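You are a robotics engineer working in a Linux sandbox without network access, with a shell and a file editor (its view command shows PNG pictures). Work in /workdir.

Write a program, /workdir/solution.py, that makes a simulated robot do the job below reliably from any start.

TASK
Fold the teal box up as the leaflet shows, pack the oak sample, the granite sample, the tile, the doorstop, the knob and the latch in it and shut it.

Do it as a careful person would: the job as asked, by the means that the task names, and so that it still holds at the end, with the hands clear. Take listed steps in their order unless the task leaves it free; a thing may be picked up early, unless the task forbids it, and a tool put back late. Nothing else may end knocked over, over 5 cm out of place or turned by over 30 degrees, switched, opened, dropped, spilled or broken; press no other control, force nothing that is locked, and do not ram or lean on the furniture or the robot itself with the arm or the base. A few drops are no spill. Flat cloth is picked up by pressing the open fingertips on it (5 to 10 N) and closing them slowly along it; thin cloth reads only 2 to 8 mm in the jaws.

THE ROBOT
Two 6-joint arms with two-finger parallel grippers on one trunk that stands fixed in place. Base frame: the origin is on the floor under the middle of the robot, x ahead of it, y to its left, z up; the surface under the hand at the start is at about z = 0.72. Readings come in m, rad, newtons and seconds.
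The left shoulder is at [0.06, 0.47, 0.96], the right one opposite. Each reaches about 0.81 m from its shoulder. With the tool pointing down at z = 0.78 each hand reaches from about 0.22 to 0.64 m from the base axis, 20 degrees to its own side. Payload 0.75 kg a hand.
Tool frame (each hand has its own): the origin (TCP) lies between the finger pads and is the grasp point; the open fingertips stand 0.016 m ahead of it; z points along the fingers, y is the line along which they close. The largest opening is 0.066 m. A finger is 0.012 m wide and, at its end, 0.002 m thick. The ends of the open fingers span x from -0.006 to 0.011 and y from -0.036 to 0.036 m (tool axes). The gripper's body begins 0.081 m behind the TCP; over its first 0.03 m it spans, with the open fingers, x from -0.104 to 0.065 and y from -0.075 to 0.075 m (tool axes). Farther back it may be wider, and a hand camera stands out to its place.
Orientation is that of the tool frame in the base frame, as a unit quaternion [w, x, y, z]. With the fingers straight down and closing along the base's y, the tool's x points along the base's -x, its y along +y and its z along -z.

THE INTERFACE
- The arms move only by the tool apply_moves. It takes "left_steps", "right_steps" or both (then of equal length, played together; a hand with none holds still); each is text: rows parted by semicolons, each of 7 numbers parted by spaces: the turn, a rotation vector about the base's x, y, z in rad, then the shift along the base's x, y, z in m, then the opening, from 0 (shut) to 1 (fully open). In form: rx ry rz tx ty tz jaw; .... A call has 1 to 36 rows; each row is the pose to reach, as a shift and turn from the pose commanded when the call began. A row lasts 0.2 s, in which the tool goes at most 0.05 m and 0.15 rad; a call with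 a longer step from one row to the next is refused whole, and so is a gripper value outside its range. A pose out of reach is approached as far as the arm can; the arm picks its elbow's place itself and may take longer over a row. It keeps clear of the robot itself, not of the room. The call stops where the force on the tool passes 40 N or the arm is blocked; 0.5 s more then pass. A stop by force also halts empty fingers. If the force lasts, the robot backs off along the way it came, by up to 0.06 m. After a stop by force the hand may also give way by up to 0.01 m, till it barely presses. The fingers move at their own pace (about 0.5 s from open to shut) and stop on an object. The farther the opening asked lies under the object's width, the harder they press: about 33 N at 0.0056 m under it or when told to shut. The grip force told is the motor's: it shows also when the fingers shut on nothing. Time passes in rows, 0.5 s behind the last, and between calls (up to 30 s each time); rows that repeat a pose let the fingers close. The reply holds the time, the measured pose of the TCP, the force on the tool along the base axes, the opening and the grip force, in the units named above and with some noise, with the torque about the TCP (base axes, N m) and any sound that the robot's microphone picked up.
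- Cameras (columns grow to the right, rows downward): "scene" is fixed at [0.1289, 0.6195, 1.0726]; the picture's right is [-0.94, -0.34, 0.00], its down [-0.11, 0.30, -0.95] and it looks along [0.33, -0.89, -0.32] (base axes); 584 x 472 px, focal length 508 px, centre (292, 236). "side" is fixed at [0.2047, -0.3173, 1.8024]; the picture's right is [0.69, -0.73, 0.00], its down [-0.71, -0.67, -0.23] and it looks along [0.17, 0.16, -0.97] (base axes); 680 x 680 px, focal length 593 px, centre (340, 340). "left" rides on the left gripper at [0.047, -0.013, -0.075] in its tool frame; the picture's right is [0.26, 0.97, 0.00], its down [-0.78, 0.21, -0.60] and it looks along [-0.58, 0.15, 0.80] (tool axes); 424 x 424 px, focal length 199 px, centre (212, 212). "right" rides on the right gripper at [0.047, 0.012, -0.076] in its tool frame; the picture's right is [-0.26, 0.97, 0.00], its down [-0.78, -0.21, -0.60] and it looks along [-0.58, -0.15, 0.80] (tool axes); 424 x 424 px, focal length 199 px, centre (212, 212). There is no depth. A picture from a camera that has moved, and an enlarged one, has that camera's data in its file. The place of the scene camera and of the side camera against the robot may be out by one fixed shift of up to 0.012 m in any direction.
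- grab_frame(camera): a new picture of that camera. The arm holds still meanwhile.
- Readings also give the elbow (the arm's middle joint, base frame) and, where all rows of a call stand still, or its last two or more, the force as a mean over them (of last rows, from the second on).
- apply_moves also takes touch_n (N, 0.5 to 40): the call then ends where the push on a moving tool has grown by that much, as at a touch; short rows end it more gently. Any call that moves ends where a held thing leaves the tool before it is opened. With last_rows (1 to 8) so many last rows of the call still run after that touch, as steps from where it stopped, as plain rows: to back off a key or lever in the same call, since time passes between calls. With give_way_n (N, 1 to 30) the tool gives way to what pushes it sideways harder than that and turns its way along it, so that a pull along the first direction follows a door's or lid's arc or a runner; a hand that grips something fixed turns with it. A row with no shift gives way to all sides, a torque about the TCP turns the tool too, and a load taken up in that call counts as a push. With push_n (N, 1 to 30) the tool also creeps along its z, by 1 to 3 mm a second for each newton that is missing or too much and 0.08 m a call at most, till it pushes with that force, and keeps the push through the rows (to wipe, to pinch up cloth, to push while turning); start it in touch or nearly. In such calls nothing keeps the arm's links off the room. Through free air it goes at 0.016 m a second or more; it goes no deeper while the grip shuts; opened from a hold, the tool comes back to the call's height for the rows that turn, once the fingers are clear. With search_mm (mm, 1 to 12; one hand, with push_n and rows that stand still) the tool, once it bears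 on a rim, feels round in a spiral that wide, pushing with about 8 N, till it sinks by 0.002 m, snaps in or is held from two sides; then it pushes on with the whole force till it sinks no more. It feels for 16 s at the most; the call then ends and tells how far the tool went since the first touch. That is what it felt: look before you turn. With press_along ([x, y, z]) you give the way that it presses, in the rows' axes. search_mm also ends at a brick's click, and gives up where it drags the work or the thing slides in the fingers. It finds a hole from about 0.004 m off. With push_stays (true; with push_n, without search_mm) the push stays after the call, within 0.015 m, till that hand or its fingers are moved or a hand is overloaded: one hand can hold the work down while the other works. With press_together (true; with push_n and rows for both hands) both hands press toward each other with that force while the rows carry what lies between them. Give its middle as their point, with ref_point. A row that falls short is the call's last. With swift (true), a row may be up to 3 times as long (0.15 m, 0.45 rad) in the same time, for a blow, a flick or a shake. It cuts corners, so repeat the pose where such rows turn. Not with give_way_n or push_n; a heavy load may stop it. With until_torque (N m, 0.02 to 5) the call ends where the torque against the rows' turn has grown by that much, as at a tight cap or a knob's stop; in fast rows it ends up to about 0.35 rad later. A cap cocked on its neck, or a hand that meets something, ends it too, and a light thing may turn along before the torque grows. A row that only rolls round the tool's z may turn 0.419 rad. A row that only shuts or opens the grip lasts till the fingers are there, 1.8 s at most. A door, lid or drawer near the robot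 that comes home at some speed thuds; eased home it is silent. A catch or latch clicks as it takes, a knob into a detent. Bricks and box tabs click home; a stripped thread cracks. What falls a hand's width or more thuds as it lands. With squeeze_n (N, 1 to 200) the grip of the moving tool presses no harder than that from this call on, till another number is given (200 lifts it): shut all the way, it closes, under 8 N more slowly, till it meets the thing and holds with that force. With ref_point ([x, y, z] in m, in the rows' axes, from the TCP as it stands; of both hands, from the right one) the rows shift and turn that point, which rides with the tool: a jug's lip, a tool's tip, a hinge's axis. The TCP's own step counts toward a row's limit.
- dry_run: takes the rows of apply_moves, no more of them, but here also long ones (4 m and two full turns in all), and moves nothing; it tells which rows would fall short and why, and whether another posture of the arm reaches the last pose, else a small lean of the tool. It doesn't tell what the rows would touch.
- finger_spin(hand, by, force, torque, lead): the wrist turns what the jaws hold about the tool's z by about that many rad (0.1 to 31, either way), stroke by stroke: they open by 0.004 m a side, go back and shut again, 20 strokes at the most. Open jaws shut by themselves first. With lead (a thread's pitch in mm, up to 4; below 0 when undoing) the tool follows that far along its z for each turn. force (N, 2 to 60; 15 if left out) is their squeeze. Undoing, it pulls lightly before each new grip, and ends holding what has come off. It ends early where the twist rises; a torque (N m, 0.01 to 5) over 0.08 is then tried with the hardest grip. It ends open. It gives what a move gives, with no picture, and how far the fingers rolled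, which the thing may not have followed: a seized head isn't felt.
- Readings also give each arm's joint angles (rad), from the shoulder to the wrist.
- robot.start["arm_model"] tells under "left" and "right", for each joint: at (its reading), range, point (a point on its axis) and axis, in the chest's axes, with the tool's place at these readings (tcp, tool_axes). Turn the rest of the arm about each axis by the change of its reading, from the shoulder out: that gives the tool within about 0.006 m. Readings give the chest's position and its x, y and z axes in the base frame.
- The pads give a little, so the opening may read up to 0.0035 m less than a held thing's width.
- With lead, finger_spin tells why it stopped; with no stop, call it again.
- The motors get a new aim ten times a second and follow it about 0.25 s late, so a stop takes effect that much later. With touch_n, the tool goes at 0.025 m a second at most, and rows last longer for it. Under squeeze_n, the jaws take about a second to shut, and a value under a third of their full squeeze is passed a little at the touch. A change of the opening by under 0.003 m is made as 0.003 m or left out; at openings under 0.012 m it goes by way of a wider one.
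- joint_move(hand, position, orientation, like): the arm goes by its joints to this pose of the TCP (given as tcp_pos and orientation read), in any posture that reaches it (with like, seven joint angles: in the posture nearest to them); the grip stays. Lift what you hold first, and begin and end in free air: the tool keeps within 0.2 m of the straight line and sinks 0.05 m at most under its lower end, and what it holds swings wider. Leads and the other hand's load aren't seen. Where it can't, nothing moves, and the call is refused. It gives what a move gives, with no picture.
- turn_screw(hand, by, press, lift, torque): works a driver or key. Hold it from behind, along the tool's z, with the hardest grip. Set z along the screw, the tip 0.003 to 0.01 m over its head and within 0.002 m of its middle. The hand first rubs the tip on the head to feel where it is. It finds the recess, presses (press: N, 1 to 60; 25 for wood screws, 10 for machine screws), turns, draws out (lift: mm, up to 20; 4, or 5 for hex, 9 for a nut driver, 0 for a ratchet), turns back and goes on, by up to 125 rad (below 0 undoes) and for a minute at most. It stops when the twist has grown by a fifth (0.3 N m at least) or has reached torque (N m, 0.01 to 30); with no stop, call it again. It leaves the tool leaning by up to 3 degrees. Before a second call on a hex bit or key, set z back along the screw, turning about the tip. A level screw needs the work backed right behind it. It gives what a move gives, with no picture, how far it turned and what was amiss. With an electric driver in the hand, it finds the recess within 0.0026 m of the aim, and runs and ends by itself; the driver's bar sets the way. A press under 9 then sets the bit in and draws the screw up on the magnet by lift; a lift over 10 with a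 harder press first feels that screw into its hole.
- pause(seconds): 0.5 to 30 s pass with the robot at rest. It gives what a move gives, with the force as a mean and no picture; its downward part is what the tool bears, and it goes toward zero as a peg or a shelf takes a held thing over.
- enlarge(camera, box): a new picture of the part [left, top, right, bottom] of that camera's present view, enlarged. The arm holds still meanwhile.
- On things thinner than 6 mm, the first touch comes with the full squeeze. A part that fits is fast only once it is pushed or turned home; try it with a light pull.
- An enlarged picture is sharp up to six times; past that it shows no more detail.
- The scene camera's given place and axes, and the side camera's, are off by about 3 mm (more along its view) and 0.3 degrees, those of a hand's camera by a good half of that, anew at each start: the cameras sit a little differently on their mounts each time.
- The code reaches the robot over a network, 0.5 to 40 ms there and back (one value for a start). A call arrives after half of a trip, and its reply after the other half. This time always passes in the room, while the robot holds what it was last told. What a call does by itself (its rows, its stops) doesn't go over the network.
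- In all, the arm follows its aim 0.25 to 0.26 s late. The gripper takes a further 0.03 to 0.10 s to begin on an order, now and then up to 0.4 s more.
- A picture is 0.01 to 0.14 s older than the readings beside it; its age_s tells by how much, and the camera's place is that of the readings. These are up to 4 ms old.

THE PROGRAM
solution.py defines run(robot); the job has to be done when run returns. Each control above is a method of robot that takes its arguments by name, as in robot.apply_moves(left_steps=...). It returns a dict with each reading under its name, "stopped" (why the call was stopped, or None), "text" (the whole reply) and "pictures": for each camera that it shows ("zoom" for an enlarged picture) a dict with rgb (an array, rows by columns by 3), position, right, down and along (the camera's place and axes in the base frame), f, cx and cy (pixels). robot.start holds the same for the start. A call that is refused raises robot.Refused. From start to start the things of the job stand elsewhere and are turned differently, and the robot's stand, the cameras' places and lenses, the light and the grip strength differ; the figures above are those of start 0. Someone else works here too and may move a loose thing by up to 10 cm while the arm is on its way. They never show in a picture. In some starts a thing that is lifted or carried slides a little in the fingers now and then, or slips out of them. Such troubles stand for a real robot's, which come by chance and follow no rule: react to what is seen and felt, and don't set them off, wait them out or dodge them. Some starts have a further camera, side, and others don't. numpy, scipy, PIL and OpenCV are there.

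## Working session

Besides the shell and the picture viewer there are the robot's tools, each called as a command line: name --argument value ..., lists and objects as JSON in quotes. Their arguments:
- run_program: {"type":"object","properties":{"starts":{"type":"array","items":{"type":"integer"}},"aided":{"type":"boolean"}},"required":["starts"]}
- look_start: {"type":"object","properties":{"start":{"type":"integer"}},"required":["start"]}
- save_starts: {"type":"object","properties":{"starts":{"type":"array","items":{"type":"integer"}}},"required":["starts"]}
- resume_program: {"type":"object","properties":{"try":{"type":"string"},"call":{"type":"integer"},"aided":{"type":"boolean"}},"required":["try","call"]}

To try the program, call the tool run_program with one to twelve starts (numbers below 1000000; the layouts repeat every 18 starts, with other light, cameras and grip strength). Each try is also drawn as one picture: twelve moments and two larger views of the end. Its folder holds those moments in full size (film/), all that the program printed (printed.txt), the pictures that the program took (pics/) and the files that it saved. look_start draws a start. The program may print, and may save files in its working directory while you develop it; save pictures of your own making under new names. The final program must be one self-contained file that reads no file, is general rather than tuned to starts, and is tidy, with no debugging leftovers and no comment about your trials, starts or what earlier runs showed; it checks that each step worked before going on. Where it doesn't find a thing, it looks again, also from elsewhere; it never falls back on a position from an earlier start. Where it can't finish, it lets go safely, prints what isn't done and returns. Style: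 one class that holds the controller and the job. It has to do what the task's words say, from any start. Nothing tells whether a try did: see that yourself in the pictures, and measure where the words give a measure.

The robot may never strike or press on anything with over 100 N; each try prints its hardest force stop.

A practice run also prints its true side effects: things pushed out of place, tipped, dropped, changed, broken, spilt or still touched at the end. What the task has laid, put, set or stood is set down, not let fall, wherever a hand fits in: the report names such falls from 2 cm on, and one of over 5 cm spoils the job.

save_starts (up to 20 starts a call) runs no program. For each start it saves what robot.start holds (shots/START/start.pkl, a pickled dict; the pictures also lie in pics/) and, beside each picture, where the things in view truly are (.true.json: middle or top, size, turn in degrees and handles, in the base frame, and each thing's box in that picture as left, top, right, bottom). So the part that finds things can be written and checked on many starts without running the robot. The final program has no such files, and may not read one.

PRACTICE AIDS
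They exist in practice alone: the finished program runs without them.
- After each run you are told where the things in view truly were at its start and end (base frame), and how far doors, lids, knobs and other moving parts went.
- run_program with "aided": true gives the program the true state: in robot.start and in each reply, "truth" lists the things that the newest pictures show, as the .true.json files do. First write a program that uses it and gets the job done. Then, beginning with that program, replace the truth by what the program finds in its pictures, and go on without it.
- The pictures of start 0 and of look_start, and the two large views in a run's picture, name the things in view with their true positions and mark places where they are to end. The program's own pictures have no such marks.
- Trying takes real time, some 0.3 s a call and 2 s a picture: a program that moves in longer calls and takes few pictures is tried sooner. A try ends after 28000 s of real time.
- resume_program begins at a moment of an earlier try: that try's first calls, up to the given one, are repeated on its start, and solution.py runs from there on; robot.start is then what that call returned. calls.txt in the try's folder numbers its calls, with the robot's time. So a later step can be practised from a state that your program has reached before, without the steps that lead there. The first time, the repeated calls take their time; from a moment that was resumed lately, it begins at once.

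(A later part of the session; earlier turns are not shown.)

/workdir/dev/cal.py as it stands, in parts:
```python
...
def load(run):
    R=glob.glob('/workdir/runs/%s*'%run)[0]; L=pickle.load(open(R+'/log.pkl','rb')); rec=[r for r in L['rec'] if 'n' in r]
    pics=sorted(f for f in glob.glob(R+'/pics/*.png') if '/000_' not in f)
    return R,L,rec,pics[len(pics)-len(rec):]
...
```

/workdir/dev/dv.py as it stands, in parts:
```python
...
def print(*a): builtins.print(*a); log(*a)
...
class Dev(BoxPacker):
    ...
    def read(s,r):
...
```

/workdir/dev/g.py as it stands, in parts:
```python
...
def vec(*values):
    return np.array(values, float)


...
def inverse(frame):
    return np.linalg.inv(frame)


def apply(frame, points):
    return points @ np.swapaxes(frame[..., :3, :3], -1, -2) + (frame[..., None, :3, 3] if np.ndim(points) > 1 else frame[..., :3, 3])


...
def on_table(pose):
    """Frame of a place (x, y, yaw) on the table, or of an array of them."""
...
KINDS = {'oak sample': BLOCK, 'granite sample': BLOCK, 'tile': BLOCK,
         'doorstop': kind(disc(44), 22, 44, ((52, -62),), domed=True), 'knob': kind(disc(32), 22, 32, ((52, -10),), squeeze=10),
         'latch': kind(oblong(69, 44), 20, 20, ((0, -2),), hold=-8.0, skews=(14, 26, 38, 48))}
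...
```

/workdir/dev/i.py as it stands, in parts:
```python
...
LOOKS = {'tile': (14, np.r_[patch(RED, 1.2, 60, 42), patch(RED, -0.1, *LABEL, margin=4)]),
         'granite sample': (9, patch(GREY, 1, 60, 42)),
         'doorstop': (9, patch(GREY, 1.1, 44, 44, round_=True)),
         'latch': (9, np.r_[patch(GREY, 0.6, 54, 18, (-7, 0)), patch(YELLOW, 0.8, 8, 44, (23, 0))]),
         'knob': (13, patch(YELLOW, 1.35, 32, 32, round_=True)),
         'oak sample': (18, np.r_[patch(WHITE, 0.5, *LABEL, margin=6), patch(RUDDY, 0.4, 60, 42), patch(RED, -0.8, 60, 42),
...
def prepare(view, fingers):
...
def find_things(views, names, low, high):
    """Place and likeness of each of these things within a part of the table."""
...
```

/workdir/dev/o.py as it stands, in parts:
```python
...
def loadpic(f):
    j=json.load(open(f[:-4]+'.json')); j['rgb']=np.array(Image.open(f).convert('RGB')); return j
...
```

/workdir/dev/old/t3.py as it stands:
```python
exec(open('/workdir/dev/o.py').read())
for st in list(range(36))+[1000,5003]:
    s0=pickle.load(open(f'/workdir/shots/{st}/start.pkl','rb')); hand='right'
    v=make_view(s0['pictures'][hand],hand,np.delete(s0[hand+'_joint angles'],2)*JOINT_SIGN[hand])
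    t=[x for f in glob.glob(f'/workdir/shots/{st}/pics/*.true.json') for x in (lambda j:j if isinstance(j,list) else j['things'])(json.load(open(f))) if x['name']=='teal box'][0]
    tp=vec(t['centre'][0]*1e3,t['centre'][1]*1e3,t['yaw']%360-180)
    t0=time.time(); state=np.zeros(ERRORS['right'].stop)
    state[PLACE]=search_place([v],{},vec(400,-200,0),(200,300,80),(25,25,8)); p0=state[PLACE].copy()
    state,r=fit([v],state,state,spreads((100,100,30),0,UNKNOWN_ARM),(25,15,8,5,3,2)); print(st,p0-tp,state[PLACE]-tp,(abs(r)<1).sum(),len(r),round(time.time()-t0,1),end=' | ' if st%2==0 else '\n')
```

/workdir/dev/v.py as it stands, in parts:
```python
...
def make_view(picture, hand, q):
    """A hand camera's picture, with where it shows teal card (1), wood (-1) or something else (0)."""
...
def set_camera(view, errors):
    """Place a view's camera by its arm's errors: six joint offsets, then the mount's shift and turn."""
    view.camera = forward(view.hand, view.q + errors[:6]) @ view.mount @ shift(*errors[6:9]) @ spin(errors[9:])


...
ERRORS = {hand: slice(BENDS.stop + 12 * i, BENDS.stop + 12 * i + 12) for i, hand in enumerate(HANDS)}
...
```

```bash
cd /workdir/dev && cat v.py w.py i.py
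```

```text
# ---------------------------------------------------------------- seeing the box
NAMES = list(PANELS)
MAP_CORNER, MAP_SCALE = vec(-150, -390), 2


def make_maps():
    """A picture of each panel in the flat blank."""
    maps = np.zeros((len(PANELS), 600 * MAP_SCALE, 300 * MAP_SCALE), np.uint8)
    for picture, panel in zip(maps, PANELS.values()):
        cv2.fillPoly(picture, [np.round((panel.outline - MAP_CORNER) * MAP_SCALE).astype(np.int32)], 1)
    return maps > 0


MAPS = make_maps()


def on_panel(index, points):
    cells = np.clip((points - MAP_CORNER) * MAP_SCALE + 0.5, 0, vec(*MAPS.shape[:0:-1]) - 1).astype(int)
    return MAPS[index, cells[..., 1], cells[..., 0]]


def make_edges(step=5.0):
    """Points round every panel: their panel, the way out of it, and whether the card is cut there or creased."""
    rows = []
    for index, (name, panel) in enumerate(PANELS.items()):
        joined = [i for i, other in enumerate(NAMES) if other == panel.parent or PANELS[other].parent == name]
        for a, b in zip(panel.outline, np.roll(panel.outline, -1, 0)):
            length = np.linalg.norm(b - a)
            out, count = vec(b[1] - a[1], a[0] - b[0]) / length, round(length / step)
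            for share in (np.arange(count) + 0.5) / max(count, 1):
                point = a + share * (b - a)
                rows.append((index, (*point, CARD / 2), (*out, 0), not on_panel(joined, point + 1.2 * out).any()))
    return SimpleNamespace(**dict(zip(('panel', 'point', 'out', 'cut'), map(np.array, zip(*rows)))))


def carries(name, other):
    return other is not None and (name == other or carries(name, PANELS[other].parent))


EDGES = make_edges()
CARRIES = np.array([[carries(name, other) for name in NAMES] for other in NAMES])


def make_view(picture, hand, q):
    """A hand camera's picture, with where it shows teal card (1), wood (-1) or something else (0)."""
    image = cv2.GaussianBlur(picture['rgb'].astype(np.float32), (0, 0), 0.6)
    red, green, blue = cv2.split(image)
    teal = (green - red) / (green + red + 20)
    wood = ((red - blue) / (red + blue + 20) > 0.13) & (red > 55)
    camera = np.eye(4)
    camera[:3] = np.c_[picture['right'], picture['down'], picture['along'], np.multiply(picture['position'], 1000)]
    return SimpleNamespace(hand=hand, q=q, image=image, teal=teal, tint=green - red,
                           shows=((teal > 0.11) & (green > 35)).astype(np.float32) - wood,
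                           mount=inverse(forward(hand, q)) @ camera, camera=camera,
                           f=picture['f'], centre=vec(picture['cx'], picture['cy']) - 0.5)


def set_camera(view, errors):
    """Place a view's camera by its arm's errors: six joint offsets, then the mount's shift and turn."""
    view.camera = forward(view.hand, view.q + errors[:6]) @ view.mount @ shift(*errors[6:9]) @ spin(errors[9:])


def project(view, points):
    local = apply(inverse(view.camera), points)
    return view.centre + view.f * local[..., :2] / np.maximum(local[..., 2:], 1)


def sight(view, pixels):
    """Directions in which pixels look."""
    return np.insert((pixels - view.centre) / view.f, 2, 1, axis=-1) @ view.camera[:3, :3].T


def on_level(view, pixels, height=0.0):
    """Where pixels look at a level this high over the table."""
    rays = sight(view, pixels)
    return view.camera[:3, 3] + rays * (TABLE + height - view.camera[2, 3]) / np.minimum(rays[..., 2:], -1e-3)


def pick(image, pixels):
    """Values of an image at rows of pixels; zero outside it."""
    pixels = np.clip(pixels, -9, 9999).astype(np.float32)
    return cv2.remap(image, pixels[..., 0], pixels[..., 1], cv2.INTER_LINEAR)


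def panel_frames(place, bends):
    return on_table(place) @ np.array(list(folded(bends).values()))


def pierce(frames, eye, rays):
    """For each panel, how many ray lengths from the eye it is met."""
    start, rays = apply(inverse(frames), eye)[:, None], rays @ frames[:, :3, :3]
    reach = (CARD / 2 - start[..., 2]) / (rays[..., 2] + 1e-9)
    met = on_panel(np.arange(len(frames))[:, None], start[..., :2] + reach[..., None] * rays[..., :2])
    return np.where(met & (reach > 0), reach, np.inf)


def teal_edges(view, frames, inside=True):
    """Where teal should end in a view: at the box's outline and, with `inside`, at the cut edges before it."""
    eye, turns = view.camera[:3, 3], frames[EDGES.panel, :3, :3]
    points = np.einsum('nij,nj->ni', turns, EDGES.point) + frames[EDGES.panel, :3, 3]
    out, up = np.einsum('nij,nj->ni', turns, EDGES.out), turns[..., 2]
    toward = (eye - points) / np.linalg.norm(eye - points, axis=1, keepdims=True)
    facing_us = (up * toward).sum(1)
    points = points + CARD / 2 * np.sign(facing_us)[:, None] * up
    pixels = project(view, points)
    along = project(view, points + np.cross(up, out)) - pixels
    scale = np.linalg.norm(along, axis=1) + 1e-9
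    normals = along[:, ::-1] * (1, -1) / scale[:, None]
    normals *= np.sign(((project(view, points + out) - pixels) * normals).sum(1))[:, None]
    hiding = pierce(frames, eye, points - eye)
    hiding[EDGES.panel, np.arange(len(points))] = np.inf
    seen = (hiding.min(0) > 0.98) & (np.abs(facing_us) > 0.08) \
        & np.all((pixels > 3) & (pixels < vec(*view.teal.shape[::-1]) - 4), axis=1)
    outline = np.isinf(pierce(frames, eye, sight(view, pixels + (2 + 2 * scale[:, None]) * normals)).min(0))
    lined = EDGES.cut & (CARD * scale * (out * toward).sum(1) > 0.6)
    keep = seen & (outline | inside & lined)
    return SimpleNamespace(panel=EDGES.panel[keep], points=points[keep], pixels=pixels[keep], normals=normals[keep],
                           outline=outline[keep], scale=scale[keep])


def edge_offsets(view, edges, reach):
    """How many pixels outward from each expected edge the teal does end, and where that could be told."""
    steps = np.arange(-reach - 2.5, reach + 2.6, 0.5)
    lines = edges.pixels[:, None] + steps[:, None] * edges.normals[:, None]
    tint, teal, shows = (pick(image, lines) for image in (view.tint, view.teal, view.shows))
    fall = (teal[:, 2:-8] - teal[:, 7:-3]) * (shows[:, 2:-8] > 0.5)
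    fall *= np.where(edges.outline[:, None], shows[:, 10:] < -0.5, np.abs(shows[:, 10:]) + (reach < 9) > 0.5)
    best = (np.minimum(fall, 0.3) * (1 + 0.2 * fall) * np.exp(-0.5 * (steps[5:-5] / reach) ** 2)).argmax(1)
    rows = np.arange(len(best))
    weights = np.maximum(-np.diff(tint[rows[:, None], best[:, None] + np.arange(11)]), 0) ** 2 + 1e-9
    return steps[best] + (weights * np.arange(0.25, 5, 0.5)).sum(1) / weights.sum(1), fall[rows, best] > 0.08


def screws(axes, points):
    return np.c_[axes, np.cross(points, axes)]


def joint_screws(hand, q):
    return screws(joint_rates(hand, q)[:, 3:], chain(hand, q)[:6, :3, 3])


def slopes(view, points, normals):
    """How fast the pictures of points move along these normals under a screw motion."""
    x, y, z = apply(inverse(view.camera), points).T
    rates = np.c_[normals, -(normals[:, 0] * x + normals[:, 1] * y) / z] * (view.f / z)[:, None] @ view.camera[:3, :3].T
    return np.c_[np.cross(points, rates), rates]


# What is fitted: the box's place, its bends, and the errors of both arms.
PLACE, BENDS = slice(0, 3), slice(3, 3 + len(NAMES))
ERRORS = {hand: slice(BENDS.stop + 12 * i, BENDS.stop + 12 * i + 12) for i, hand in enumerate(HANDS)}


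def state_frames(state):
    return panel_frames(state[PLACE], dict(zip(NAMES, state[BENDS])))


def fit(views, start, prior, spread, reaches):
    """Fit the state to the teal edges in the views; also gives how many edge points agree with it."""
    state = start.copy()
    for reach in reaches:
        frames = state_frames(state)
        hinges = frames @ np.array([panel.hinge for panel in PANELS.values()])
        moves = np.r_[np.eye(6)[3:5], np.radians(screws(np.r_[[(0, 0, 1)], -hinges[:, :3, 1]],
                                                        np.r_[frames[:1, :3, 3], hinges[:, :3, 3]]))]
        rows, offsets = [np.zeros((0, len(state)))], [np.zeros(0)]
        for view in views:
            errors = ERRORS[view.hand]
            set_camera(view, state[errors])
            edges = teal_edges(view, frames, inside=reach < 9)
            if len(edges.points) == 0:
                continue
            offset, told = edge_offsets(view, edges, reach)
            rates, axes = slopes(view, edges.points, edges.normals), view.camera[:3, :3].T
            row = np.zeros((len(offset), len(state)))
            row[:, :BENDS.stop] = rates @ moves.T
            row[:, BENDS] *= CARRIES[edges.panel]
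            row[:, errors] = -rates @ np.r_[joint_screws(view.hand, view.q + state[errors][:6]),
                                            np.c_[np.zeros((3, 3)), axes], screws(axes, view.camera[:3, 3])].T
            rows.append(row[told])
            offsets.append(offset[told])
        rows, offsets = np.concatenate(rows) * spread, np.concatenate(offsets)
        drift, step = (state - prior) / spread, np.zeros(len(state))
        for _ in range(5):
            weights = 1 / (1 + ((offsets - rows @ step) / (0.3 * reach)) ** 2) / (1 + 0.3 * reach) ** 2
            step = np.linalg.solve(rows.T * weights @ rows + np.eye(len(state)), rows.T @ (weights * offsets) - drift)
        state += step * spread
    for view in views:
        set_camera(view, state[ERRORS[view.hand]])
    return state, offsets - rows @ step


TABLE_GRID = grid_of(range(-450, 451, 15), range(-750, 451, 15), [0])


def search_place(views, bends, around, ranges, steps):
    """The place, on a grid round a guess, at which the box covers the most teal and the least wood."""
    places = around + grid_of(*(np.arange(-r, r + 1, s) for r, s in zip(ranges, steps)))
    scores = -np.linalg.norm((places - around) / ranges, axis=1)
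    for view in views:
        eye = apply(inverse(on_table(around)), view.camera[:3, 3])
        reach = pierce(np.array(list(folded(bends).values())), eye, TABLE_GRID - eye).min(0)
        met = np.isfinite(reach)
        points = eye + reach[met, None] * (TABLE_GRID[met] - eye)
        merit = cv2.GaussianBlur(view.shows, (0, 0), 2)
        for part in np.array_split(np.arange(len(places)), len(places) // 500 + 1):
            scores[part] += pick(merit, project(view, apply(on_table(places[part]), points))).sum(1)
    return places[scores.argmax()]


def spreads(place, bends, arms):
    """Expected errors of a state; `arms` gives those of the joints and of the cameras' mounts."""
    return np.maximum(np.r_[place, np.broadcast_to(bends, len(NAMES)), arms, arms], 1e-6)


UNKNOWN_ARM = np.r_[[0.02] * 6, 2.0, 2.0, 3.5, [0.003] * 3]
KNOWN_ARM = np.r_[[0.0015] * 3, [0.003] * 3, [0.0] * 6]
# Fingertips' x, sideways distance and height, and how the hand leans ahead and inward.
CALIBRATION_SPOTS = ((340, 220, 330, 0, 0), (440, 100, 220, -0.5, 0.5), (300, 30, 200, 0.6, 0), (450, 330, 200, 0, -0.6),
                     (290, 380, 200, 0.6, 0.3), (400, 150, 130, 0, 0.7), (330, 0, 150, -0.3, -0.6), (470, 200, 260, -0.8, 0))
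FINGER_CORNERS = np.array([(6.5, -33.0, 0.0), (6.5, 33.0, 0.0)])


def usual_grey(views):
    """What stays dark in all of a hand's pictures is its own fingers."""
    return np.percentile([view.image.sum(2) for view in views], 70, axis=0).astype(np.float32)


def finger_mask(grey):
    dark = cv2.morphologyEx((grey < 0.5 * np.median(grey[:100])).astype(np.uint8), cv2.MORPH_OPEN, np.ones((3, 3)))
    dark[:130] = 0
    return cv2.dilate(dark, np.ones((3, 3))) > 0


def mount_shift(view, grey):
    """How far a hand camera sits from where it is said to, told by the corners of the open fingertips."""
    corners = apply(inverse(view.mount), FINGER_CORNERS)
    rows, offsets = [], []
    window = grid_of(np.arange(-18, 18, 0.25), np.arange(-18, 18, 0.25))
    for corner, inward in zip(corners, (1, -1)):
        pixels = view.centre + view.f * corner[:2] / corner[2] + window
        levels = pick(grey, pixels[None])[0]
        dark = levels < np.percentile(levels, [3, 70]).mean()
        found = pixels[dark][(pixels[dark] @ vec(inward * 0.7 - 0.25 * np.sign(view.mount[1, 3]), -1)).argmax()]
        across = np.c_[np.eye(2), -(found - view.centre) / view.f]
        rows.append(across)
        offsets.append(across @ corner)
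    found, misfit = np.linalg.lstsq(np.concatenate(rows), np.concatenate(offsets))[:2]
    return found, np.sqrt(misfit[0])


def agreement(views, frames, slack=3):
    """Of the outline's points that can be judged, the share with teal inside and wood outside; and their number."""
    sides = [np.zeros((0, 2))]
    for view in views:
        edges = teal_edges(view, frames, inside=False)
        if len(edges.points):
            reaches = np.maximum(2 * edges.scale, slack)[:, None] * (-1, 1)
            sides.append(pick(view.shows, edges.pixels[:, None] + reaches[..., None] * edges.normals[:, None]))
    sides = np.concatenate(sides)
    judged = sides[np.all(np.abs(sides) > 0.6, axis=1)]
    return ((judged[:, 0] > judged[:, 1] + 1).sum() + 1) / (len(judged) + 1), len(judged)


def merit(views, frames):
    """How well panels at these frames explain the views, by the teal that they cover and by their edges."""
    total = 0.0
    for view in views:
        total += PROBE_STEP ** 2 * view.probed @ np.isfinite(pierce(frames, view.camera[:3, 3], view.probes).min(0))
        edges = teal_edges(view, frames)
        if len(edges.points):
            lines = edges.pixels[:, None] + np.arange(-2, 5)[:, None] * edges.normals[:, None]
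            teal, shows = pick(view.teal, lines), pick(view.shows, lines)
            fall = np.clip((teal[:, :2].max(1) - teal[:, 2:5].min(1)) / 0.14, 0, 1) * (teal[:, 0] > 0.1)
            total += 30 * (edges.scale * (np.abs(shows[:, 6]) > 0.6)) @ (fall - 0.4)
    return total


PROBE_STEP = 4


def probe(view, place):
    """Choose the pixels by which `merit` judges a view."""
    pixels = grid_of(*(range(2, size, PROBE_STEP) for size in view.teal.shape[::-1]))
    shows = pick(view.shows, pixels[None])[0]
    x, y, _ = apply(inverse(on_table(place)), on_level(view, pixels)).T
    keep = (np.abs(shows) > 0.5) & (np.abs(x) < 300) & (y > -620) & (y < 330)
    view.probes, view.probed = sight(view, pixels[keep]), shows[keep]


def scan(views, state, name):
    """Set one bend to the angle that explains the views best."""
    index = BENDS.start + NAMES.index(name)
    angles = np.r_[state[index], np.arange(0, 105, 4.0)]
    trials = np.tile(state, (len(angles), 1))
    trials[:, index] = angles
    scores = [merit(views, state_frames(trial)) for trial in trials] - 0.5 * np.abs(angles - state[index])
    return trials[scores.argmax()]


def match(views, guess, loose, ranges):
    """Find the box near a guessed state, in which the loose bends may be quite wrong."""
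    for view in views:
        set_camera(view, guess[ERRORS[view.hand]])
    state, bends = guess.copy(), np.array([20.0 if name in loose else 1.5 for name in NAMES])
    spread = spreads((30, 30, 10), bends * (np.arange(len(NAMES)) > 0), KNOWN_ARM)
    spread[ERRORS[views[0].hand]] /= 3
    state[PLACE] = search_place(views, dict(zip(NAMES, guess[BENDS])), guess[PLACE], ranges, np.divide(ranges, 6))
    prior = state.copy()
    state = fit(views, state, prior, spread, (14, 10, 6, 4))[0]
    for view in views:
        probe(view, state[PLACE])
    for name in NAMES:
        if name in loose:
            state = scan(views, state, name)
    prior[BENDS] = np.where(bends > 5, state[BENDS], prior[BENDS])
    state = fit(views, state, prior, spread, (5, 3, 2, 2))[0]
    return SimpleNamespace(state=state, merit=merit(views, state_frames(state)),
                           agreement=agreement(views, state_frames(state))[0])


# ---------------------------------------------------------------- seeing the things and the leaflet
GREY, RED, YELLOW, RUDDY, WHITE, EDGY = range(6)
MAP_STEP = 1.5


def colours(view):
    """How grey, red, yellow, ruddy, white and edgy each pixel is, judged against the wood of the table."""
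    logs = np.log(view.image + 8)
    wood = np.median(logs[view.shows < 0], axis=0) if (view.shows < 0).sum() > 2000 else np.log((200, 162, 120))
    red, green, blue = np.moveaxis(logs - wood, -1, 0)
    u, v = red - green, green - blue
    grey = np.clip((-1.5 * u - 2.2 * v - 0.35) / 0.3, 0, 1) * (u > -0.5)
    slope = np.linalg.norm(np.gradient(logs, axis=(0, 1)), axis=0).max(2)
    layers = [grey, (u - 0.75 * v - 0.15) / 0.2, (v - 1.45 * u - 0.2) / 0.25 * (v > 0), (u - 0.6 * v - 0.01) / 0.06,
              grey * np.clip((green + 0.25) / 0.2, 0, 1)]
    return [(np.clip(layer, 0, 1) * (view.shows <= 0)).astype(np.float32) for layer in layers] \
        + [np.clip(slope / 0.06, 0, 1).astype(np.float32)]


def patch(layer, weight, length, width, middle=(0, 0), round_=False, margin=9.0):
    """Points that should have a colour, and points round them that should not: x, y, layer, weight."""
    points = grid_of(*(np.arange(-60, 61, 3.0),) * 2)
    beyond = np.linalg.norm(points, axis=1) - length / 2 if round_ else (np.abs(points) - (length / 2, width / 2)).max(1)
    parts = ((points[beyond < -0.5], weight), (points[(beyond > 0.5) & (beyond < margin)], -weight))
    return np.concatenate([np.c_[part + middle, np.tile((layer, share / len(part)), (len(part), 1))] for part, share in parts])


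def contour(weight, outline):
    points = along_outline(outline, 3, EDGY)
    return np.c_[points, np.full(len(points), weight / len(points))]


# What each thing looks like from above, and at which height that is best seen. A good match scores about one.
LABEL = (26, 10, (11.5, -13))
LOOKS = {'tile': (14, np.r_[patch(RED, 1.2, 60, 42), patch(RED, -0.1, *LABEL, margin=4)]),
         'granite sample': (9, patch(GREY, 1, 60, 42)),
         'doorstop': (9, patch(GREY, 1.1, 44, 44, round_=True)),
         'latch': (9, np.r_[patch(GREY, 0.6, 54, 18, (-7, 0)), patch(YELLOW, 0.8, 8, 44, (23, 0))]),
         'knob': (13, patch(YELLOW, 1.35, 32, 32, round_=True)),
         'oak sample': (18, np.r_[patch(WHITE, 0.5, *LABEL, margin=6), patch(RUDDY, 0.4, 60, 42), patch(RED, -0.8, 60, 42),
                                  contour(0.35, oblong(60, 42))])}
LIKE_ENOUGH = 0.6


def colour_map(views, low, high, height):
    """The views' colours on a level over the table; what is grey and runs out of a view is left out of it."""
    cells = np.stack(np.meshgrid(*(np.arange(a, b, MAP_STEP) for a, b in zip(low, high)), TABLE + height), -1)[:, :, 0]
    total, weights = np.zeros((6, *cells.shape[:2]), np.float32), np.full(cells.shape[:2], 1e-9, np.float32)
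    for view in views:
        pixels = project(view, cells)
        layers = np.array([pick(layer, pixels) for layer in view.colours])
        known = pick(view.known, pixels)
        down = view.camera[:3, 3] - cells
        known *= (down[..., 2] / np.linalg.norm(down, axis=-1)) ** 6
        total += layers * known
        weights += known
    return total / np.maximum(weights, 0.05)


def prepare(view, fingers):
    view.colours, view.fingers = colours(view), fingers
    other = (view.colours[GREY] + view.colours[YELLOW] > 0.5) | fingers
    other = cv2.morphologyEx(other.astype(np.uint8), cv2.MORPH_OPEN, np.ones((3, 3)))
    labels = cv2.connectedComponents(np.pad(other, 1, constant_values=1))[1][1:-1, 1:-1]
    view.known = cv2.erode((labels != 1).astype(np.float32), np.ones((5, 5)), borderValue=0)
    return view


def likeness(layers, low, look, places):
    scores = np.zeros(len(places))
    for layer in np.unique(look[:, 2]).astype(int):
        part = look[look[:, 2] == layer]
        for rows in np.array_split(np.arange(len(places)), len(places) // 4000 + 1):
            points = apply(on_table(places[rows]), part[:, :3] * (1, 1, 0))
            scores[rows] += pick(layers[layer], (points[..., :2] - low) / MAP_STEP) @ part[:, 3]
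    return scores


def find_things(views, names, low, high):
    """Place and likeness of each of these things within a part of the table."""
    maps = {height: colour_map(views, low, high, height) for height in {LOOKS[name][0] for name in names}}
    found = {}
    for name in names:
        height, look = LOOKS[name]
        layers = maps[height]
        marks = cv2.blur(layers[int(look[0, 2])], (7, 7))[::4, ::4]
        seeds = np.argwhere(marks > 0.45)[:, ::-1] * 4 * MAP_STEP + low
        for other, (place, score) in found.items():
            seeds = seeds[np.abs(apply(inverse(on_table(place)), np.insert(seeds, 2, 0, 1))[:, :2] / KINDS[other].outline.max(0)).max(1) > 1]
        if len(seeds) == 0:
            continue
        turns = [0] if KINDS[name].round else range(0, 360, 15)
        middle = look[(look[:, 2] == look[0, 2]) & (look[:, 3] > 0)][:, :2].mean(0)
        places = np.concatenate([np.c_[seeds - turn('z', yaw)[:2, :2] @ middle, [yaw] * len(seeds)] for yaw in turns])
        for step in (2.0, 0.7):
            place = places[likeness(layers, low, look, places).argmax()]
            places = place + step * grid_of(range(-4, 5), range(-4, 5), range(-8, 9, 2) if len(turns) > 1 else [0])
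        scores = likeness(layers, low, look, places)
        if scores.max() > LIKE_ENOUGH:
            found[name] = places[scores > scores.max() - 0.01].mean(0), scores.max()
    return found


def find_leaflet(views):
    """Frame of the middle of the leaflet's foot, and how well the pictures bear it out."""
    sheet = grid_of(range(8, 130, 30), range(-195, 196, 26))
    beside = np.r_[grid_of([-10, -25], range(-195, 196, 13)), grid_of([8, 38, 68], [-245, -235, -225, 225, 235, 245])]
    points = np.r_[sheet, beside]
    points = np.c_[points, np.maximum(points[:, 0], 0) / 0.73]
    weights = np.r_[np.ones(len(sheet)), -np.ones(len(beside))] / len(sheet)
    places = grid_of(range(450, 800, 15), range(-500, 400, 25), range(-30, 31, 6))
    for step in (1.0, 0.3, None):
        scores = 0
        for view in views:
            merit = view.colours[WHITE] - 0.5 * (view.shows < 0)
            scores = scores + pick(merit, project(view, apply(on_table(places), points))) @ weights
        place = places[scores.argmax()]
        if step:
            places = place + step * grid_of(range(-15, 16, 5), range(-32, 33, 8), range(-6, 7, 2))
    return place, scores.max()


# Which hand looks at which point of the table, in one round of a search after the other.
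SEARCH_SPOTS = ((('left', 300, 150), ('left', 450, 150), ('left', 600, 150)),
                (('left', 370, 280), ('left', 530, 280), ('right', 300, -120), ('right', 450, -120), ('right', 600, -120)),
                (('left', 230, 100), ('left', 370, 20), ('left', 530, 20), ('left', 680, 200), ('right', 520, -330)))
TABLE_CORNER, TABLE_STEP = vec(0, -1000), 5


def table_map(views):
    """For each spot of the table's level, how far it lies within the table's edge."""
    cells = np.stack(np.meshgrid(np.arange(0, 1000, TABLE_STEP), np.arange(-1000, 700, TABLE_STEP), TABLE), -1)[:, :, 0]
    votes = 0
    for view in views:
        top = np.where(view.fingers, 0, np.where((view.shows != 0) & (view.colours[YELLOW] < 0.3), 1, -1.5))
        down = view.camera[:3, 3] - cells
        votes = votes + pick(top.astype(np.float32), project(view, cells)) * (down[..., 2] / np.linalg.norm(down, axis=-1)) ** 2
    mask = cv2.morphologyEx((votes > 0.15).astype(np.uint8), cv2.MORPH_OPEN, np.ones((9, 9)))
    parts = cv2.findContours(mask, cv2.RETR_EXTERNAL, cv2.CHAIN_APPROX_SIMPLE)[0]
    outline = np.concatenate([part for part in parts if cv2.contourArea(part) > 0.2 * max(map(cv2.contourArea, parts))])
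    mask = cv2.fillConvexPoly(np.zeros_like(mask), cv2.convexHull(outline), 1)
    return TABLE_STEP * (cv2.distanceTransform(mask, cv2.DIST_L2, 5) - cv2.distanceTransform(1 - mask, cv2.DIST_L2, 5))
```

```bash
cd /workdir/dev && for r in 060 061 062 063; do d=$(ls -d ../runs/$r*); echo "== $d"; tail -n 7 $d/full.txt | cut -c1-220; done; cat t3.py; cat fake.py | head -60; cat dry
```

```text
== ../runs/060_start5
    653 r move w45.1 e[0 -1 -5] F[1 0 3] box[-3 -2 0 0] lid 91
    654 r wait w45.1 e[-1 0 -6] F[-1 -1 2] box[-3 -2 0 0] tuck 89
    655 r move w45.1 e[-2 0 1] F[2 0 -1] box[-3 -2 0 0] 
   659 survey at[336 -79 26] by[0 -4 0] err[1.5 -1.1 -0.1] agree[0.99 0.89] fe+ 81/90 fe- 81/90 be- 93/90 be+ 94/91 w+ 81/88 tuck 55/89
627 swing_lid  w1.9 >[340 -80 24] (644 err[2 3 1] fe+ 82/90 fe- 81/90 a[0.99 0.99]) (659 err[1 -1 -0] fe+ 81/90 fe- 81/90 tuck 55/89 a[0.99 0.89]) | back 90 lid 92 tuck 89
The box is folded, packed and shut.
END calls 661 t 1300 cpu 91 {'oak ': '-51 50 12', 'gran': '-50 -46 12', 'tile': '49 47 12', 'door': '51 -60 14', 'knob': '49 -12 14', 'latc': '1 -6 13'}
== ../runs/061_start5
    705 r move w45.1 e[5 0 8] F[-5 -6 18] box[-2 0 -1 0] 
    706 r wait w45.1 e[5 0 8] F[-5 -5 19] box[-1 0 -1 0] 
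    707 r move w44.8 e[1 -1 6] F[0 1 -3] box[-1 0 -1 0] tuck 92
   711 survey at[410 -134 11] by[0 1 -0] err[1.4 1.4 0.7] agree[0.99 0.99] fe+ 82/90 fe- 81/90 be+ 93/90 w- 86/90 tuck 74/92
678 swing_lid  w1.9 >[410 -140 8] (696 err[3 4 -0] fe+ 82/90 fe- 81/90 a[0.98 0.98]) (711 err[1 1 1] fe+ 82/90 fe- 81/90 tuck 74/92 a[0.99 0.99]) | back 89 lid 87 tuck 92
The box is folded, packed and shut.
END calls 713 t 1370 cpu 27 {'oak ': '-64 56 12', 'gran': '-50 -45 12', 'tile': '34 61 12', 'door': '51 -59 14', 'knob': '45 -1 14', 'latc': '-5 2 13'}
== ../runs/062_start5
    654 r move w45.1 e[1 -1 -4] F[-1 -1 3] box[-2 -3 0 0] lid 92
    655 r wait w45.1 e[-1 -2 -7] F[-1 -1 2] box[-2 -3 0 0] tuck 88
    656 r move w45.1 e[-2 -2 3] F[1 1 -3] box[-2 -3 0 0] 
   660 survey at[335 -80 26] by[0 -2 0] err[0.4 1.2 0.3] agree[1.00 0.85] fe+ 82/90 fe- 80/90 be- 93/90 be+ 94/90 w- 128/90 w+ 80/89 tuck 56/87
628 swing_lid  w1.9 >[340 -80 24] (645 err[1 3 0] fe+ 82/90 fe- 81/90 a[0.98 0.98]) (660 err[0 1 0] fe+ 82/90 fe- 80/90 w- 128/90 w+ 80/89 tuck 56/87 a[1.00 0.85]) | back 87 lid 92 tuck 87
The box is folded, packed and shut.
END calls 662 t 1306 cpu 18 {'oak ': '-52 50 12', 'gran': '-49 -46 12', 'tile': '47 48 12', 'door': '50 -59 14', 'knob': '48 -11 14', 'latc': '0 -5 13'}
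== ../runs/063_start5
    706 r move w45.4 e[2 -5 8] F[-8 -8 19] box[-3 -2 0 0] 
    707 r wait w45.4 e[2 -4 7] F[-6 -6 19] box[-3 -2 0 0] 
    708 r move w44.8 e[-2 -1 2] F[1 1 -4] box[-3 -2 0 0] tuck 91
   712 survey at[410 -134 10] by[0 0 -0] err[1.7 2.2 0.2] agree[0.99 0.99] fe+ 82/90 fe- 81/90 back 84/87 be- 92/90 be+ 93/90 lid 88/85 w+ 135/90 tuck 67/91
679 swing_lid  w1.9 >[410 -140 8] (696 err[2 3 0] fe+ 82/90 fe- 81/90 a[0.98 0.98]) (712 err[2 2 0] fe+ 82/90 fe- 81/90 w+ 135/90 tuck 67/91 a[0.99 0.99]) | back 87 lid 85 tuck 91
The box is folded, packed and shut.
END calls 714 t 1376 cpu 26 {'oak ': '-63 55 12', 'gran': '-50 -46 12', 'tile': '35 61 12', 'door': '52 -57 14', 'knob': '47 -1 14', 'latc': '-4 1 13'}
exec(open("/workdir/dev/cal.py").read().rsplit("if __name__",1)[0])
rng=np.random.default_rng(0); rows=[]
for run in sys.argv[1:]:
    R,L,rec,pics=load(run)
    for r,f in zip(rec,pics):
        if r['by']!='glance': continue
        v=make_view(loadpic(f),r['hand'],r['q']); g=r['state']; out=[]
        def go(g,reach):
            s=fit([v],g,g,spreads((1.5,1.5,.4),[1.5*(n!='floor') for n in NAMES],np.zeros(12)),reach)[0]; fr=state_frames(s)
            return (*agreement([v],fr),*agreement([v],fr,15),np.linalg.norm((s-g)[:2]))
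        far=lambda g:np.linalg.norm(search_place([v],dict(zip(NAMES,g[BENDS])),g[PLACE],(60,60,1),(10,10,1))-g[PLACE])
        a=go(g,(8,5,3,2,2)); b=go(g,(14,8,5,3,2)); det=[]
        for d in(15,30,60):
          k=0
          for _ in range(4):
            h=g.copy(); t=rng.uniform(0,6.3); h[:2]+=d*np.cos(t),d*np.sin(t); c=go(h,(8,5,3,2,2)); k+=bool(max(c[0],c[2])<.65 and c[3]>15)
          det.append(k/4)
        rows.append((*a,*b,*det))
        if max(a[0],a[2])<.75: print(run,r['n'],r['hand'][0],'%.2f %d %.2f %d %.1f | %.2f %d %.2f %d %.1f |'%(*a,*b),det)
rows=np.array(rows); print(len(rows),np.round(rows.mean(0),2).tolist())
"""kinematic stand-in with perfect sight: checks the planning on all layouts"""
import traceback,sys,pickle,numpy as np,time,json,glob
exec(compile(''.join(open('/workdir/dev/'+f).read() for f in 'g.py v.py w.py i.py c.py l.py j.py p.py s.py'.split()),'all','exec'))
np.set_printoptions(precision=0,suppress=True,linewidth=200)
LAY=pickle.load(open('/workdir/dev/layouts.pkl','rb'))
def nearest(postures, like):
    postures = like + (postures - like + np.pi) % (2 * np.pi) - np.pi
    far = np.abs(postures - like).sum(-1, keepdims=True)
    return np.where(far[0] <= far[1], postures[0], postures[1])
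class Fake:
    Refused=ZeroDivisionError
    def __init__(s,st):
        s.start=pickle.load(open(f'/workdir/shots/{st}/start.pkl','rb')); s.r=dict(s.start); s.n=0; s.rows=0; s.limit=set()
        s.T={h:forward(h,np.delete(s.r[h+'_joint angles'],2)*JOINT_SIGN[h])@inverse(TIPS) for h in HANDS}; s.r['stopped']=None; s.r['text']=''
    def set(s,h,T):
        q=nearest(backward(h,T@TIPS),np.delete(s.r[h+'_joint angles'],2)*JOINT_SIGN[h]); s.r[h+'_joint angles']=np.insert(q*JOINT_SIGN[h],2,0); s.T[h]=T
        for j in np.flatnonzero((q<JOINT_LOW)|(q>JOINT_HIGH)): s.limit.add(h[0]+str(j+1)+':'+[x.name for x in traceback.extract_stack() if x.filename=='all'][-3])
    def apply_moves(s,**k):
        s.n+=1
        for h in HANDS:
            if h+'_steps' in k:
                T0=s.T[h]
                for row in k[h+'_steps'].split(';'):
                    s.rows+=1; v=np.array(row.split(),float); T=spin(v[:3])@T0; T[:3,3]=T0[:3,3]+v[3:6]*1e3; s.set(h,T); s.r[h+'_width']=max(v[6]*.0659,.058)
        return dict(s.r)
    def joint_move(s,hand,position,orientation,like):
        T=np.eye(4); T[:3,:3]=Rotation.from_quat(np.roll(orientation,-1)).as_matrix(); T[:3,3]=np.array(position)*1e3; s.r[hand+'_joint angles']=like; s.set(hand,T); return dict(s.r)
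    def pause(s,**k): return dict(s.r)
class Dry(BoxPacker):
    def get_ready(s):
        L=LAY[s.st%18]; s.place=L['place'].copy(); s.things={n:p.copy() for n,p in L['things'].items()}; s.leaflet=on_table(L['leaflet']); s.table=L['table']; s.clicks=2; s.log=[]
        for h in HANDS: s.park(h)
    def survey(s,expected=None):
        s.bends.update(expected or {}); s.watch('left'); s.overlook('right',apply(s.box,vec(0,-50,0)))
    def glance(s,*a,**k): pass
    def settle(s,h): pass
    def jaws(s,h,w,**k): return super().jaws(h,w,**k) if k.get('squeeze')==7 else min(super().jaws(h,w,**k),9)
    def grip(s,*a,**k): pass
    def lead(s,h,q): return 0
    def spot(s,h,n): return s.things[n]
    def look_for_things(s): pass
    def approach(s,hand,path,width,frame=None,rolls=ROLLS):
        r=s.room(hand,(s.box if frame is None else frame)@np.array(path),rolls)
        if frame is None: s.least=min(s.least,r)
        super().approach(hand,path,width,frame,rolls)
    def move_thing(s,p):
        s.log.append('%s:%s%s%s l%d/%d k%d'%(p.name[:3],p.hand[0],'' if s.in_tray(p.goal) else ' FETCH',' LONG'*(p.width==60),np.degrees(np.arccos(-p.take[2,2])).round(),np.degrees(np.arccos(-p.put[2,2])).round(),p.skew*(not KINDS[p.name].round))); super().move_thing(p)
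    def perform(s,a,args,b):
        s.least=99; p=s.place.copy(); s.robot.limit=set()
        try: a(*args)
        except Slip as e: print(s.st,s.log,'FAIL',a.__name__,args,e,'room',round(s.least),s.place); raise SystemExit
        s.survey(b)
        if a.__name__!='pack' or np.any(p!=s.place): s.log.append(a.__name__[:4]+a.__name__.split('_')[-1][:1].upper()*('_' in a.__name__)+(''.join(x[0]+x[-1] for x in args[:1]))+('[%d,%d,%d]'%tuple(s.place*(.1,.1,1)) if np.any(p!=s.place) else '')+('!%d'%s.least if s.least<8 else '')+(str(s.robot.limit) if s.robot.limit else ''))
for st in map(int,sys.argv[1:]):
    t=time.time(); f=Fake(st); d=Dry(f); d.st=st; d.least=99
    try: d.work(); print(st,' '.join(d.log),'| calls',f.n,'rows',f.rows,'%.0fs'%(time.time()-t))
    except SystemExit: pass
#!/bin/bash
cd /workdir/dev; export OMP_NUM_THREADS=1 OPENBLAS_NUM_THREADS=1; (python3 fake.py 0 1 2 3 4 5 6 7 8 > /tmp/f1 2>&1 &  python3 fake.py 9 10 11 12 13 14 15 16 17 >/tmp/f2 2>&1; wait); cat /tmp/f1 /tmp/f2 | grep -v "^The box" | tr -d "'" > /tmp/dry.txt
python3 - <<'PY'
import re
for l in open('/tmp/dry.txt'):
    w=l.split()
    print(w[0],'slides',len(re.findall(r'\[\d+,',l)),' '.join(x for x in re.findall(r'\S*[!{]\S*|\S+ (?:FETCH|LONG)\S*|FAIL.*|calls.*|.*Error.*',l))[:260])
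PY
```

```bash
cd /workdir/dev && head -20 cal.py && cat > t4.py <<'EOF'
exec(open("/workdir/dev/cal.py").read().rsplit("if __name__",1)[0])
for run in sys.argv[1:]:
    R,L,rec,pics=load(run)
    for r,f in zip(rec,pics):
        if r['by']!='survey' or r['hand']!='right' or r['tb'].get('front',0)<80 or r['tb'].get('lid',0)>30: continue
        v=make_view(loadpic(f),r['hand'],r['q']); set_camera(v,r['state'][ERRORS['right']]); prepare(v,L['fingers']['right'])
        p=r['tplace']; B=inverse(on_table(p))
        fo=find_things([v],LOOKS,p[:2]-140,p[:2]+140); out=[]
        for n in KINDS:
            t=r['tt'].get(n); inside=t is not None and np.abs(apply(B,vec(*t[:2],0))[:2]).max()<96
            if n in fo:
                e=fo[n][0]-t; e[2]=(e[2]+90)%180-90
                out.append('%s%s %.2f[%s]'%(n[:3],'' if inside else '?',fo[n][1],' '.join('%.0f'%x for x in e[:2 if KINDS[n].round else 3])))
            elif inside: out.append(n[:3]+' MISSED')
        if out: print(run,r['n'],' '.join(out))
EOF
python3 t4.py 058_start3 060 061
```

```text
"""offline: fit arm error models to all views of runs with true box states"""
exec(open('/workdir/dev/o.py').read())
def load(run):
    R=glob.glob('/workdir/runs/%s*'%run)[0]; L=pickle.load(open(R+'/log.pkl','rb')); rec=[r for r in L['rec'] if 'n' in r]
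    pics=sorted(f for f in glob.glob(R+'/pics/*.png') if '/000_' not in f)
    return R,L,rec,pics[len(pics)-len(rec):]
def true_state(r):
    s=r['state'].copy(); s[PLACE]=r['tplace']; s[BENDS]=[r['tb'].get(n,0) for n in NAMES]; return s
def torques(hand,q):
    fr=chain(hand,q); rates=joint_rates(hand,q); P=fr[:6,:3,3]; tips=fr[6,:3,3]; al=fr[6,:3,2]
    ms=[(1,0.8,(P[1]+P[2])/2),(2,0.75,P[2]*.45+P[3]*.55),(4,0.45,tips-190*al),(5,0.65,tips-115*al)]
    return np.array([sum(m*9.81*np.cross(p-P[j],(0,0,-1))@rates[j,3:] for k,m,p in ms if k>=j)/1000 for j in range(6)])
def lin(view,state,reach):
    err=state[ERRORS[view.hand]]; set_camera(view,err); e=teal_edges(view,state_frames(state),inside=reach<9)
    if len(e.points)==0: return np.zeros((0,15)),np.zeros(0)
    o,t=edge_offsets(view,e,reach); rates,axes=slopes(view,e.points,e.normals),view.camera[:3,:3].T
    J=-rates@np.r_[joint_screws(view.hand,view.q+err[:6]),np.c_[np.zeros((3,3)),axes],screws(axes,view.camera[:3,3]),np.eye(6)[3:]].T
    return J[t],o[t]
if __name__=='__main__':
  out={}
058_start3 520 gra 0.80[-11 1 1] lat 0.89[-10 -1 -3]
058_start3 604 oak 0.99[-8 -1 1] gra 0.81[-10 1 1] doo 1.04[-7 -2] kno 1.13[-8 0] lat 0.87[-8 -1 -1]
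058_start3 635 oak 1.00[-8 -1 1] gra 0.80[-10 1 1] doo 1.03[-7 -2] kno 1.12[-8 0] lat 0.90[-8 -0 -0]
058_start3 653 oak 0.99[-7 -1 1] gra 0.79[-10 2 0] doo 1.03[-7 -1] kno 1.15[-8 0] lat 0.85[-8 -0 -0]
058_start3 684 oak 0.97[-7 -1 1] gra 0.79[-11 1 1] til 0.98[-10 -2 1] doo 1.05[-7 -2] kno 1.16[-7 -0] lat 0.93[-8 -0 -0]
058_start3 702 oak 0.98[-6 -0 0] gra 0.63[117 -76 -32] til 1.06[-9 -1 1] doo MISSED kno 1.07[-6 -1] lat 0.71[-6 -2 -2]
058_start3 718 oak 0.89[-6 -1 2] gra 0.93[-7 1 -1] til 1.05[-10 -1 2] doo 1.01[-6 -1] kno 1.05[-7 -0] lat 0.63[-6 -2 -1]
058_start3 733 oak 0.94[-7 -1 1] gra 0.93[-9 2 -1] til 1.06[-10 -2 1] doo 1.04[-7 -2] kno 1.09[-7 -1] lat 0.67[-6 -1 -1]
058_start3 750 oak 0.98[-7 0 1] gra 0.94[-9 1 0] til 1.06[-10 -2 1] doo 1.04[-7 -1] kno 1.08[-7 -1] lat 0.68[-7 -1 0]
058_start3 760 oak 0.97[-7 -0 1] gra 0.92[-8 0 -0] til 1.06[-8 -2 2] doo 1.03[-7 -1] kno 1.07[-7 -2] lat 0.71[-6 -1 -1]
058_start3 771 oak 0.95[-6 -0 1] gra 0.63[135 -44 88] til 1.06[-9 -2 1] doo MISSED kno 1.03[-7 0] lat 0.86[-6 0 -1]
058_start3 786 oak 0.93[-7 0 1] gra 0.92[-8 1 -0] til 1.06[-9 -1 1] doo 1.02[-6 0] kno 1.07[-8 -0] lat 0.70[-5 -0 -1]
058_start3 798 oak 0.91[-5 1 1] gra 0.88[-7 3 1] til 1.01[-7 -1 2] doo 1.03[-4 1] kno 0.92[-5 1] lat 0.78[-5 2 -1]
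058_start3 811 oak 0.90[-6 1 1] gra 0.84[-6 3 -0] til 1.06[-8 -0 2] doo 1.02[-6 1] kno 0.89[-7 0] lat 0.88[-4 2 1]
058_start3 822 oak 0.87[-5 -0 1] gra 0.78[-5 3 -0] til 1.01[-7 -1 2] doo 0.93[-5 1] kno 0.96[-5 -1] lat 0.90[-4 1 0]
058_start3 840 oak 0.94[-8 0 1] gra 0.95[-9 1 1] til 1.05[-10 -2 1] doo 1.02[-7 -0] kno 1.06[-8 0] lat 0.68[-6 -1 -0]
058_start3 851 oak 0.91[-7 -1 1] gra 0.94[-9 1 0] til 1.06[-8 -2 2] doo 1.01[-6 -1] kno 0.98[-8 -0] lat 0.75[-6 -1 -1]
058_start3 868 oak 0.94[-7 -0 2] gra 0.92[-8 2 0] til 1.00[-9 -2 3] doo 1.00[-7 -0] kno 0.97[-7 0] lat 0.70[-6 0 1]
058_start3 877 oak 0.95[-6 -1 2] gra 0.93[-8 1 -1] til 1.06[-8 -2 1] doo 1.02[-6 0] kno 1.02[-7 -2] lat 0.74[-6 1 -1]
060 508 oak 0.80[-2 3 2] kno 1.24[1 3] lat 0.98[-0 3 0]
060 577 oak 0.98[0 4 2] gra 0.99[2 3 1] til 1.06[1 4 3] doo 0.93[3 5] kno 1.12[3 4] lat 0.70[4 3 -1]
060 594 oak 0.98[1 3 1] gra 0.99[3 2 0] til 1.06[3 4 3] doo 0.91[5 4] kno 1.15[4 3] lat 0.75[4 2 -2]
060 610 oak 0.93[1 3 1] gra 0.99[3 2 0] til 1.06[1 3 3] doo 0.93[3 3] kno 1.12[3 3] lat 0.69[4 1 -1]
060 626 oak 0.97[0 3 1] gra 0.99[2 1 0] til 1.06[0 3 3] doo 0.89[2 4] kno 1.10[2 3] lat 0.73[3 1 -1]
060 643 oak 0.98[1 3 0] gra 0.99[3 2 -0] til 1.01[2 2 3] doo 0.90[3 2] kno 1.10[4 2] lat 0.72[4 2 -2]
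061 594 oak 0.77[2 4 1] gra 0.98[5 4 -0] til 1.01[1 3 3] doo 0.99[4 3] kno 1.06[4 2] lat 0.91[5 3 -1]
061 611 oak 0.83[2 4 1] gra 0.98[5 4 1] til 1.02[2 3 4] doo 0.94[4 3] kno 0.99[4 3] lat 0.89[5 3 -1]
061 628 oak 0.83[2 4 2] gra 0.98[5 5 -1] til 0.99[1 5 6] doo 0.96[4 5] kno 0.98[5 5] lat 0.92[6 4 -0]
061 644 oak 0.79[1 3 2] gra 0.98[5 3 0] til 1.03[1 4 4] doo 0.96[4 4] kno 1.05[4 3] lat 0.94[5 3 1]
061 661 oak 0.85[3 5 2] gra 0.97[7 4 0] til 1.02[3 6 3] doo 0.94[6 4] kno 0.97[5 4] lat 0.83[7 3 1]
061 677 oak 0.84[2 8 2] gra 0.97[6 7 0] til 0.98[1 8 7] doo 0.98[5 7] kno 0.94[5 8] lat 0.86[6 7 1]
061 695 oak 0.92[1 3 1] gra 0.99[3 2 0] til 1.07[2 3 2] doo 0.92[4 2] kno 1.09[4 3] lat 0.76[4 1 -0]
```

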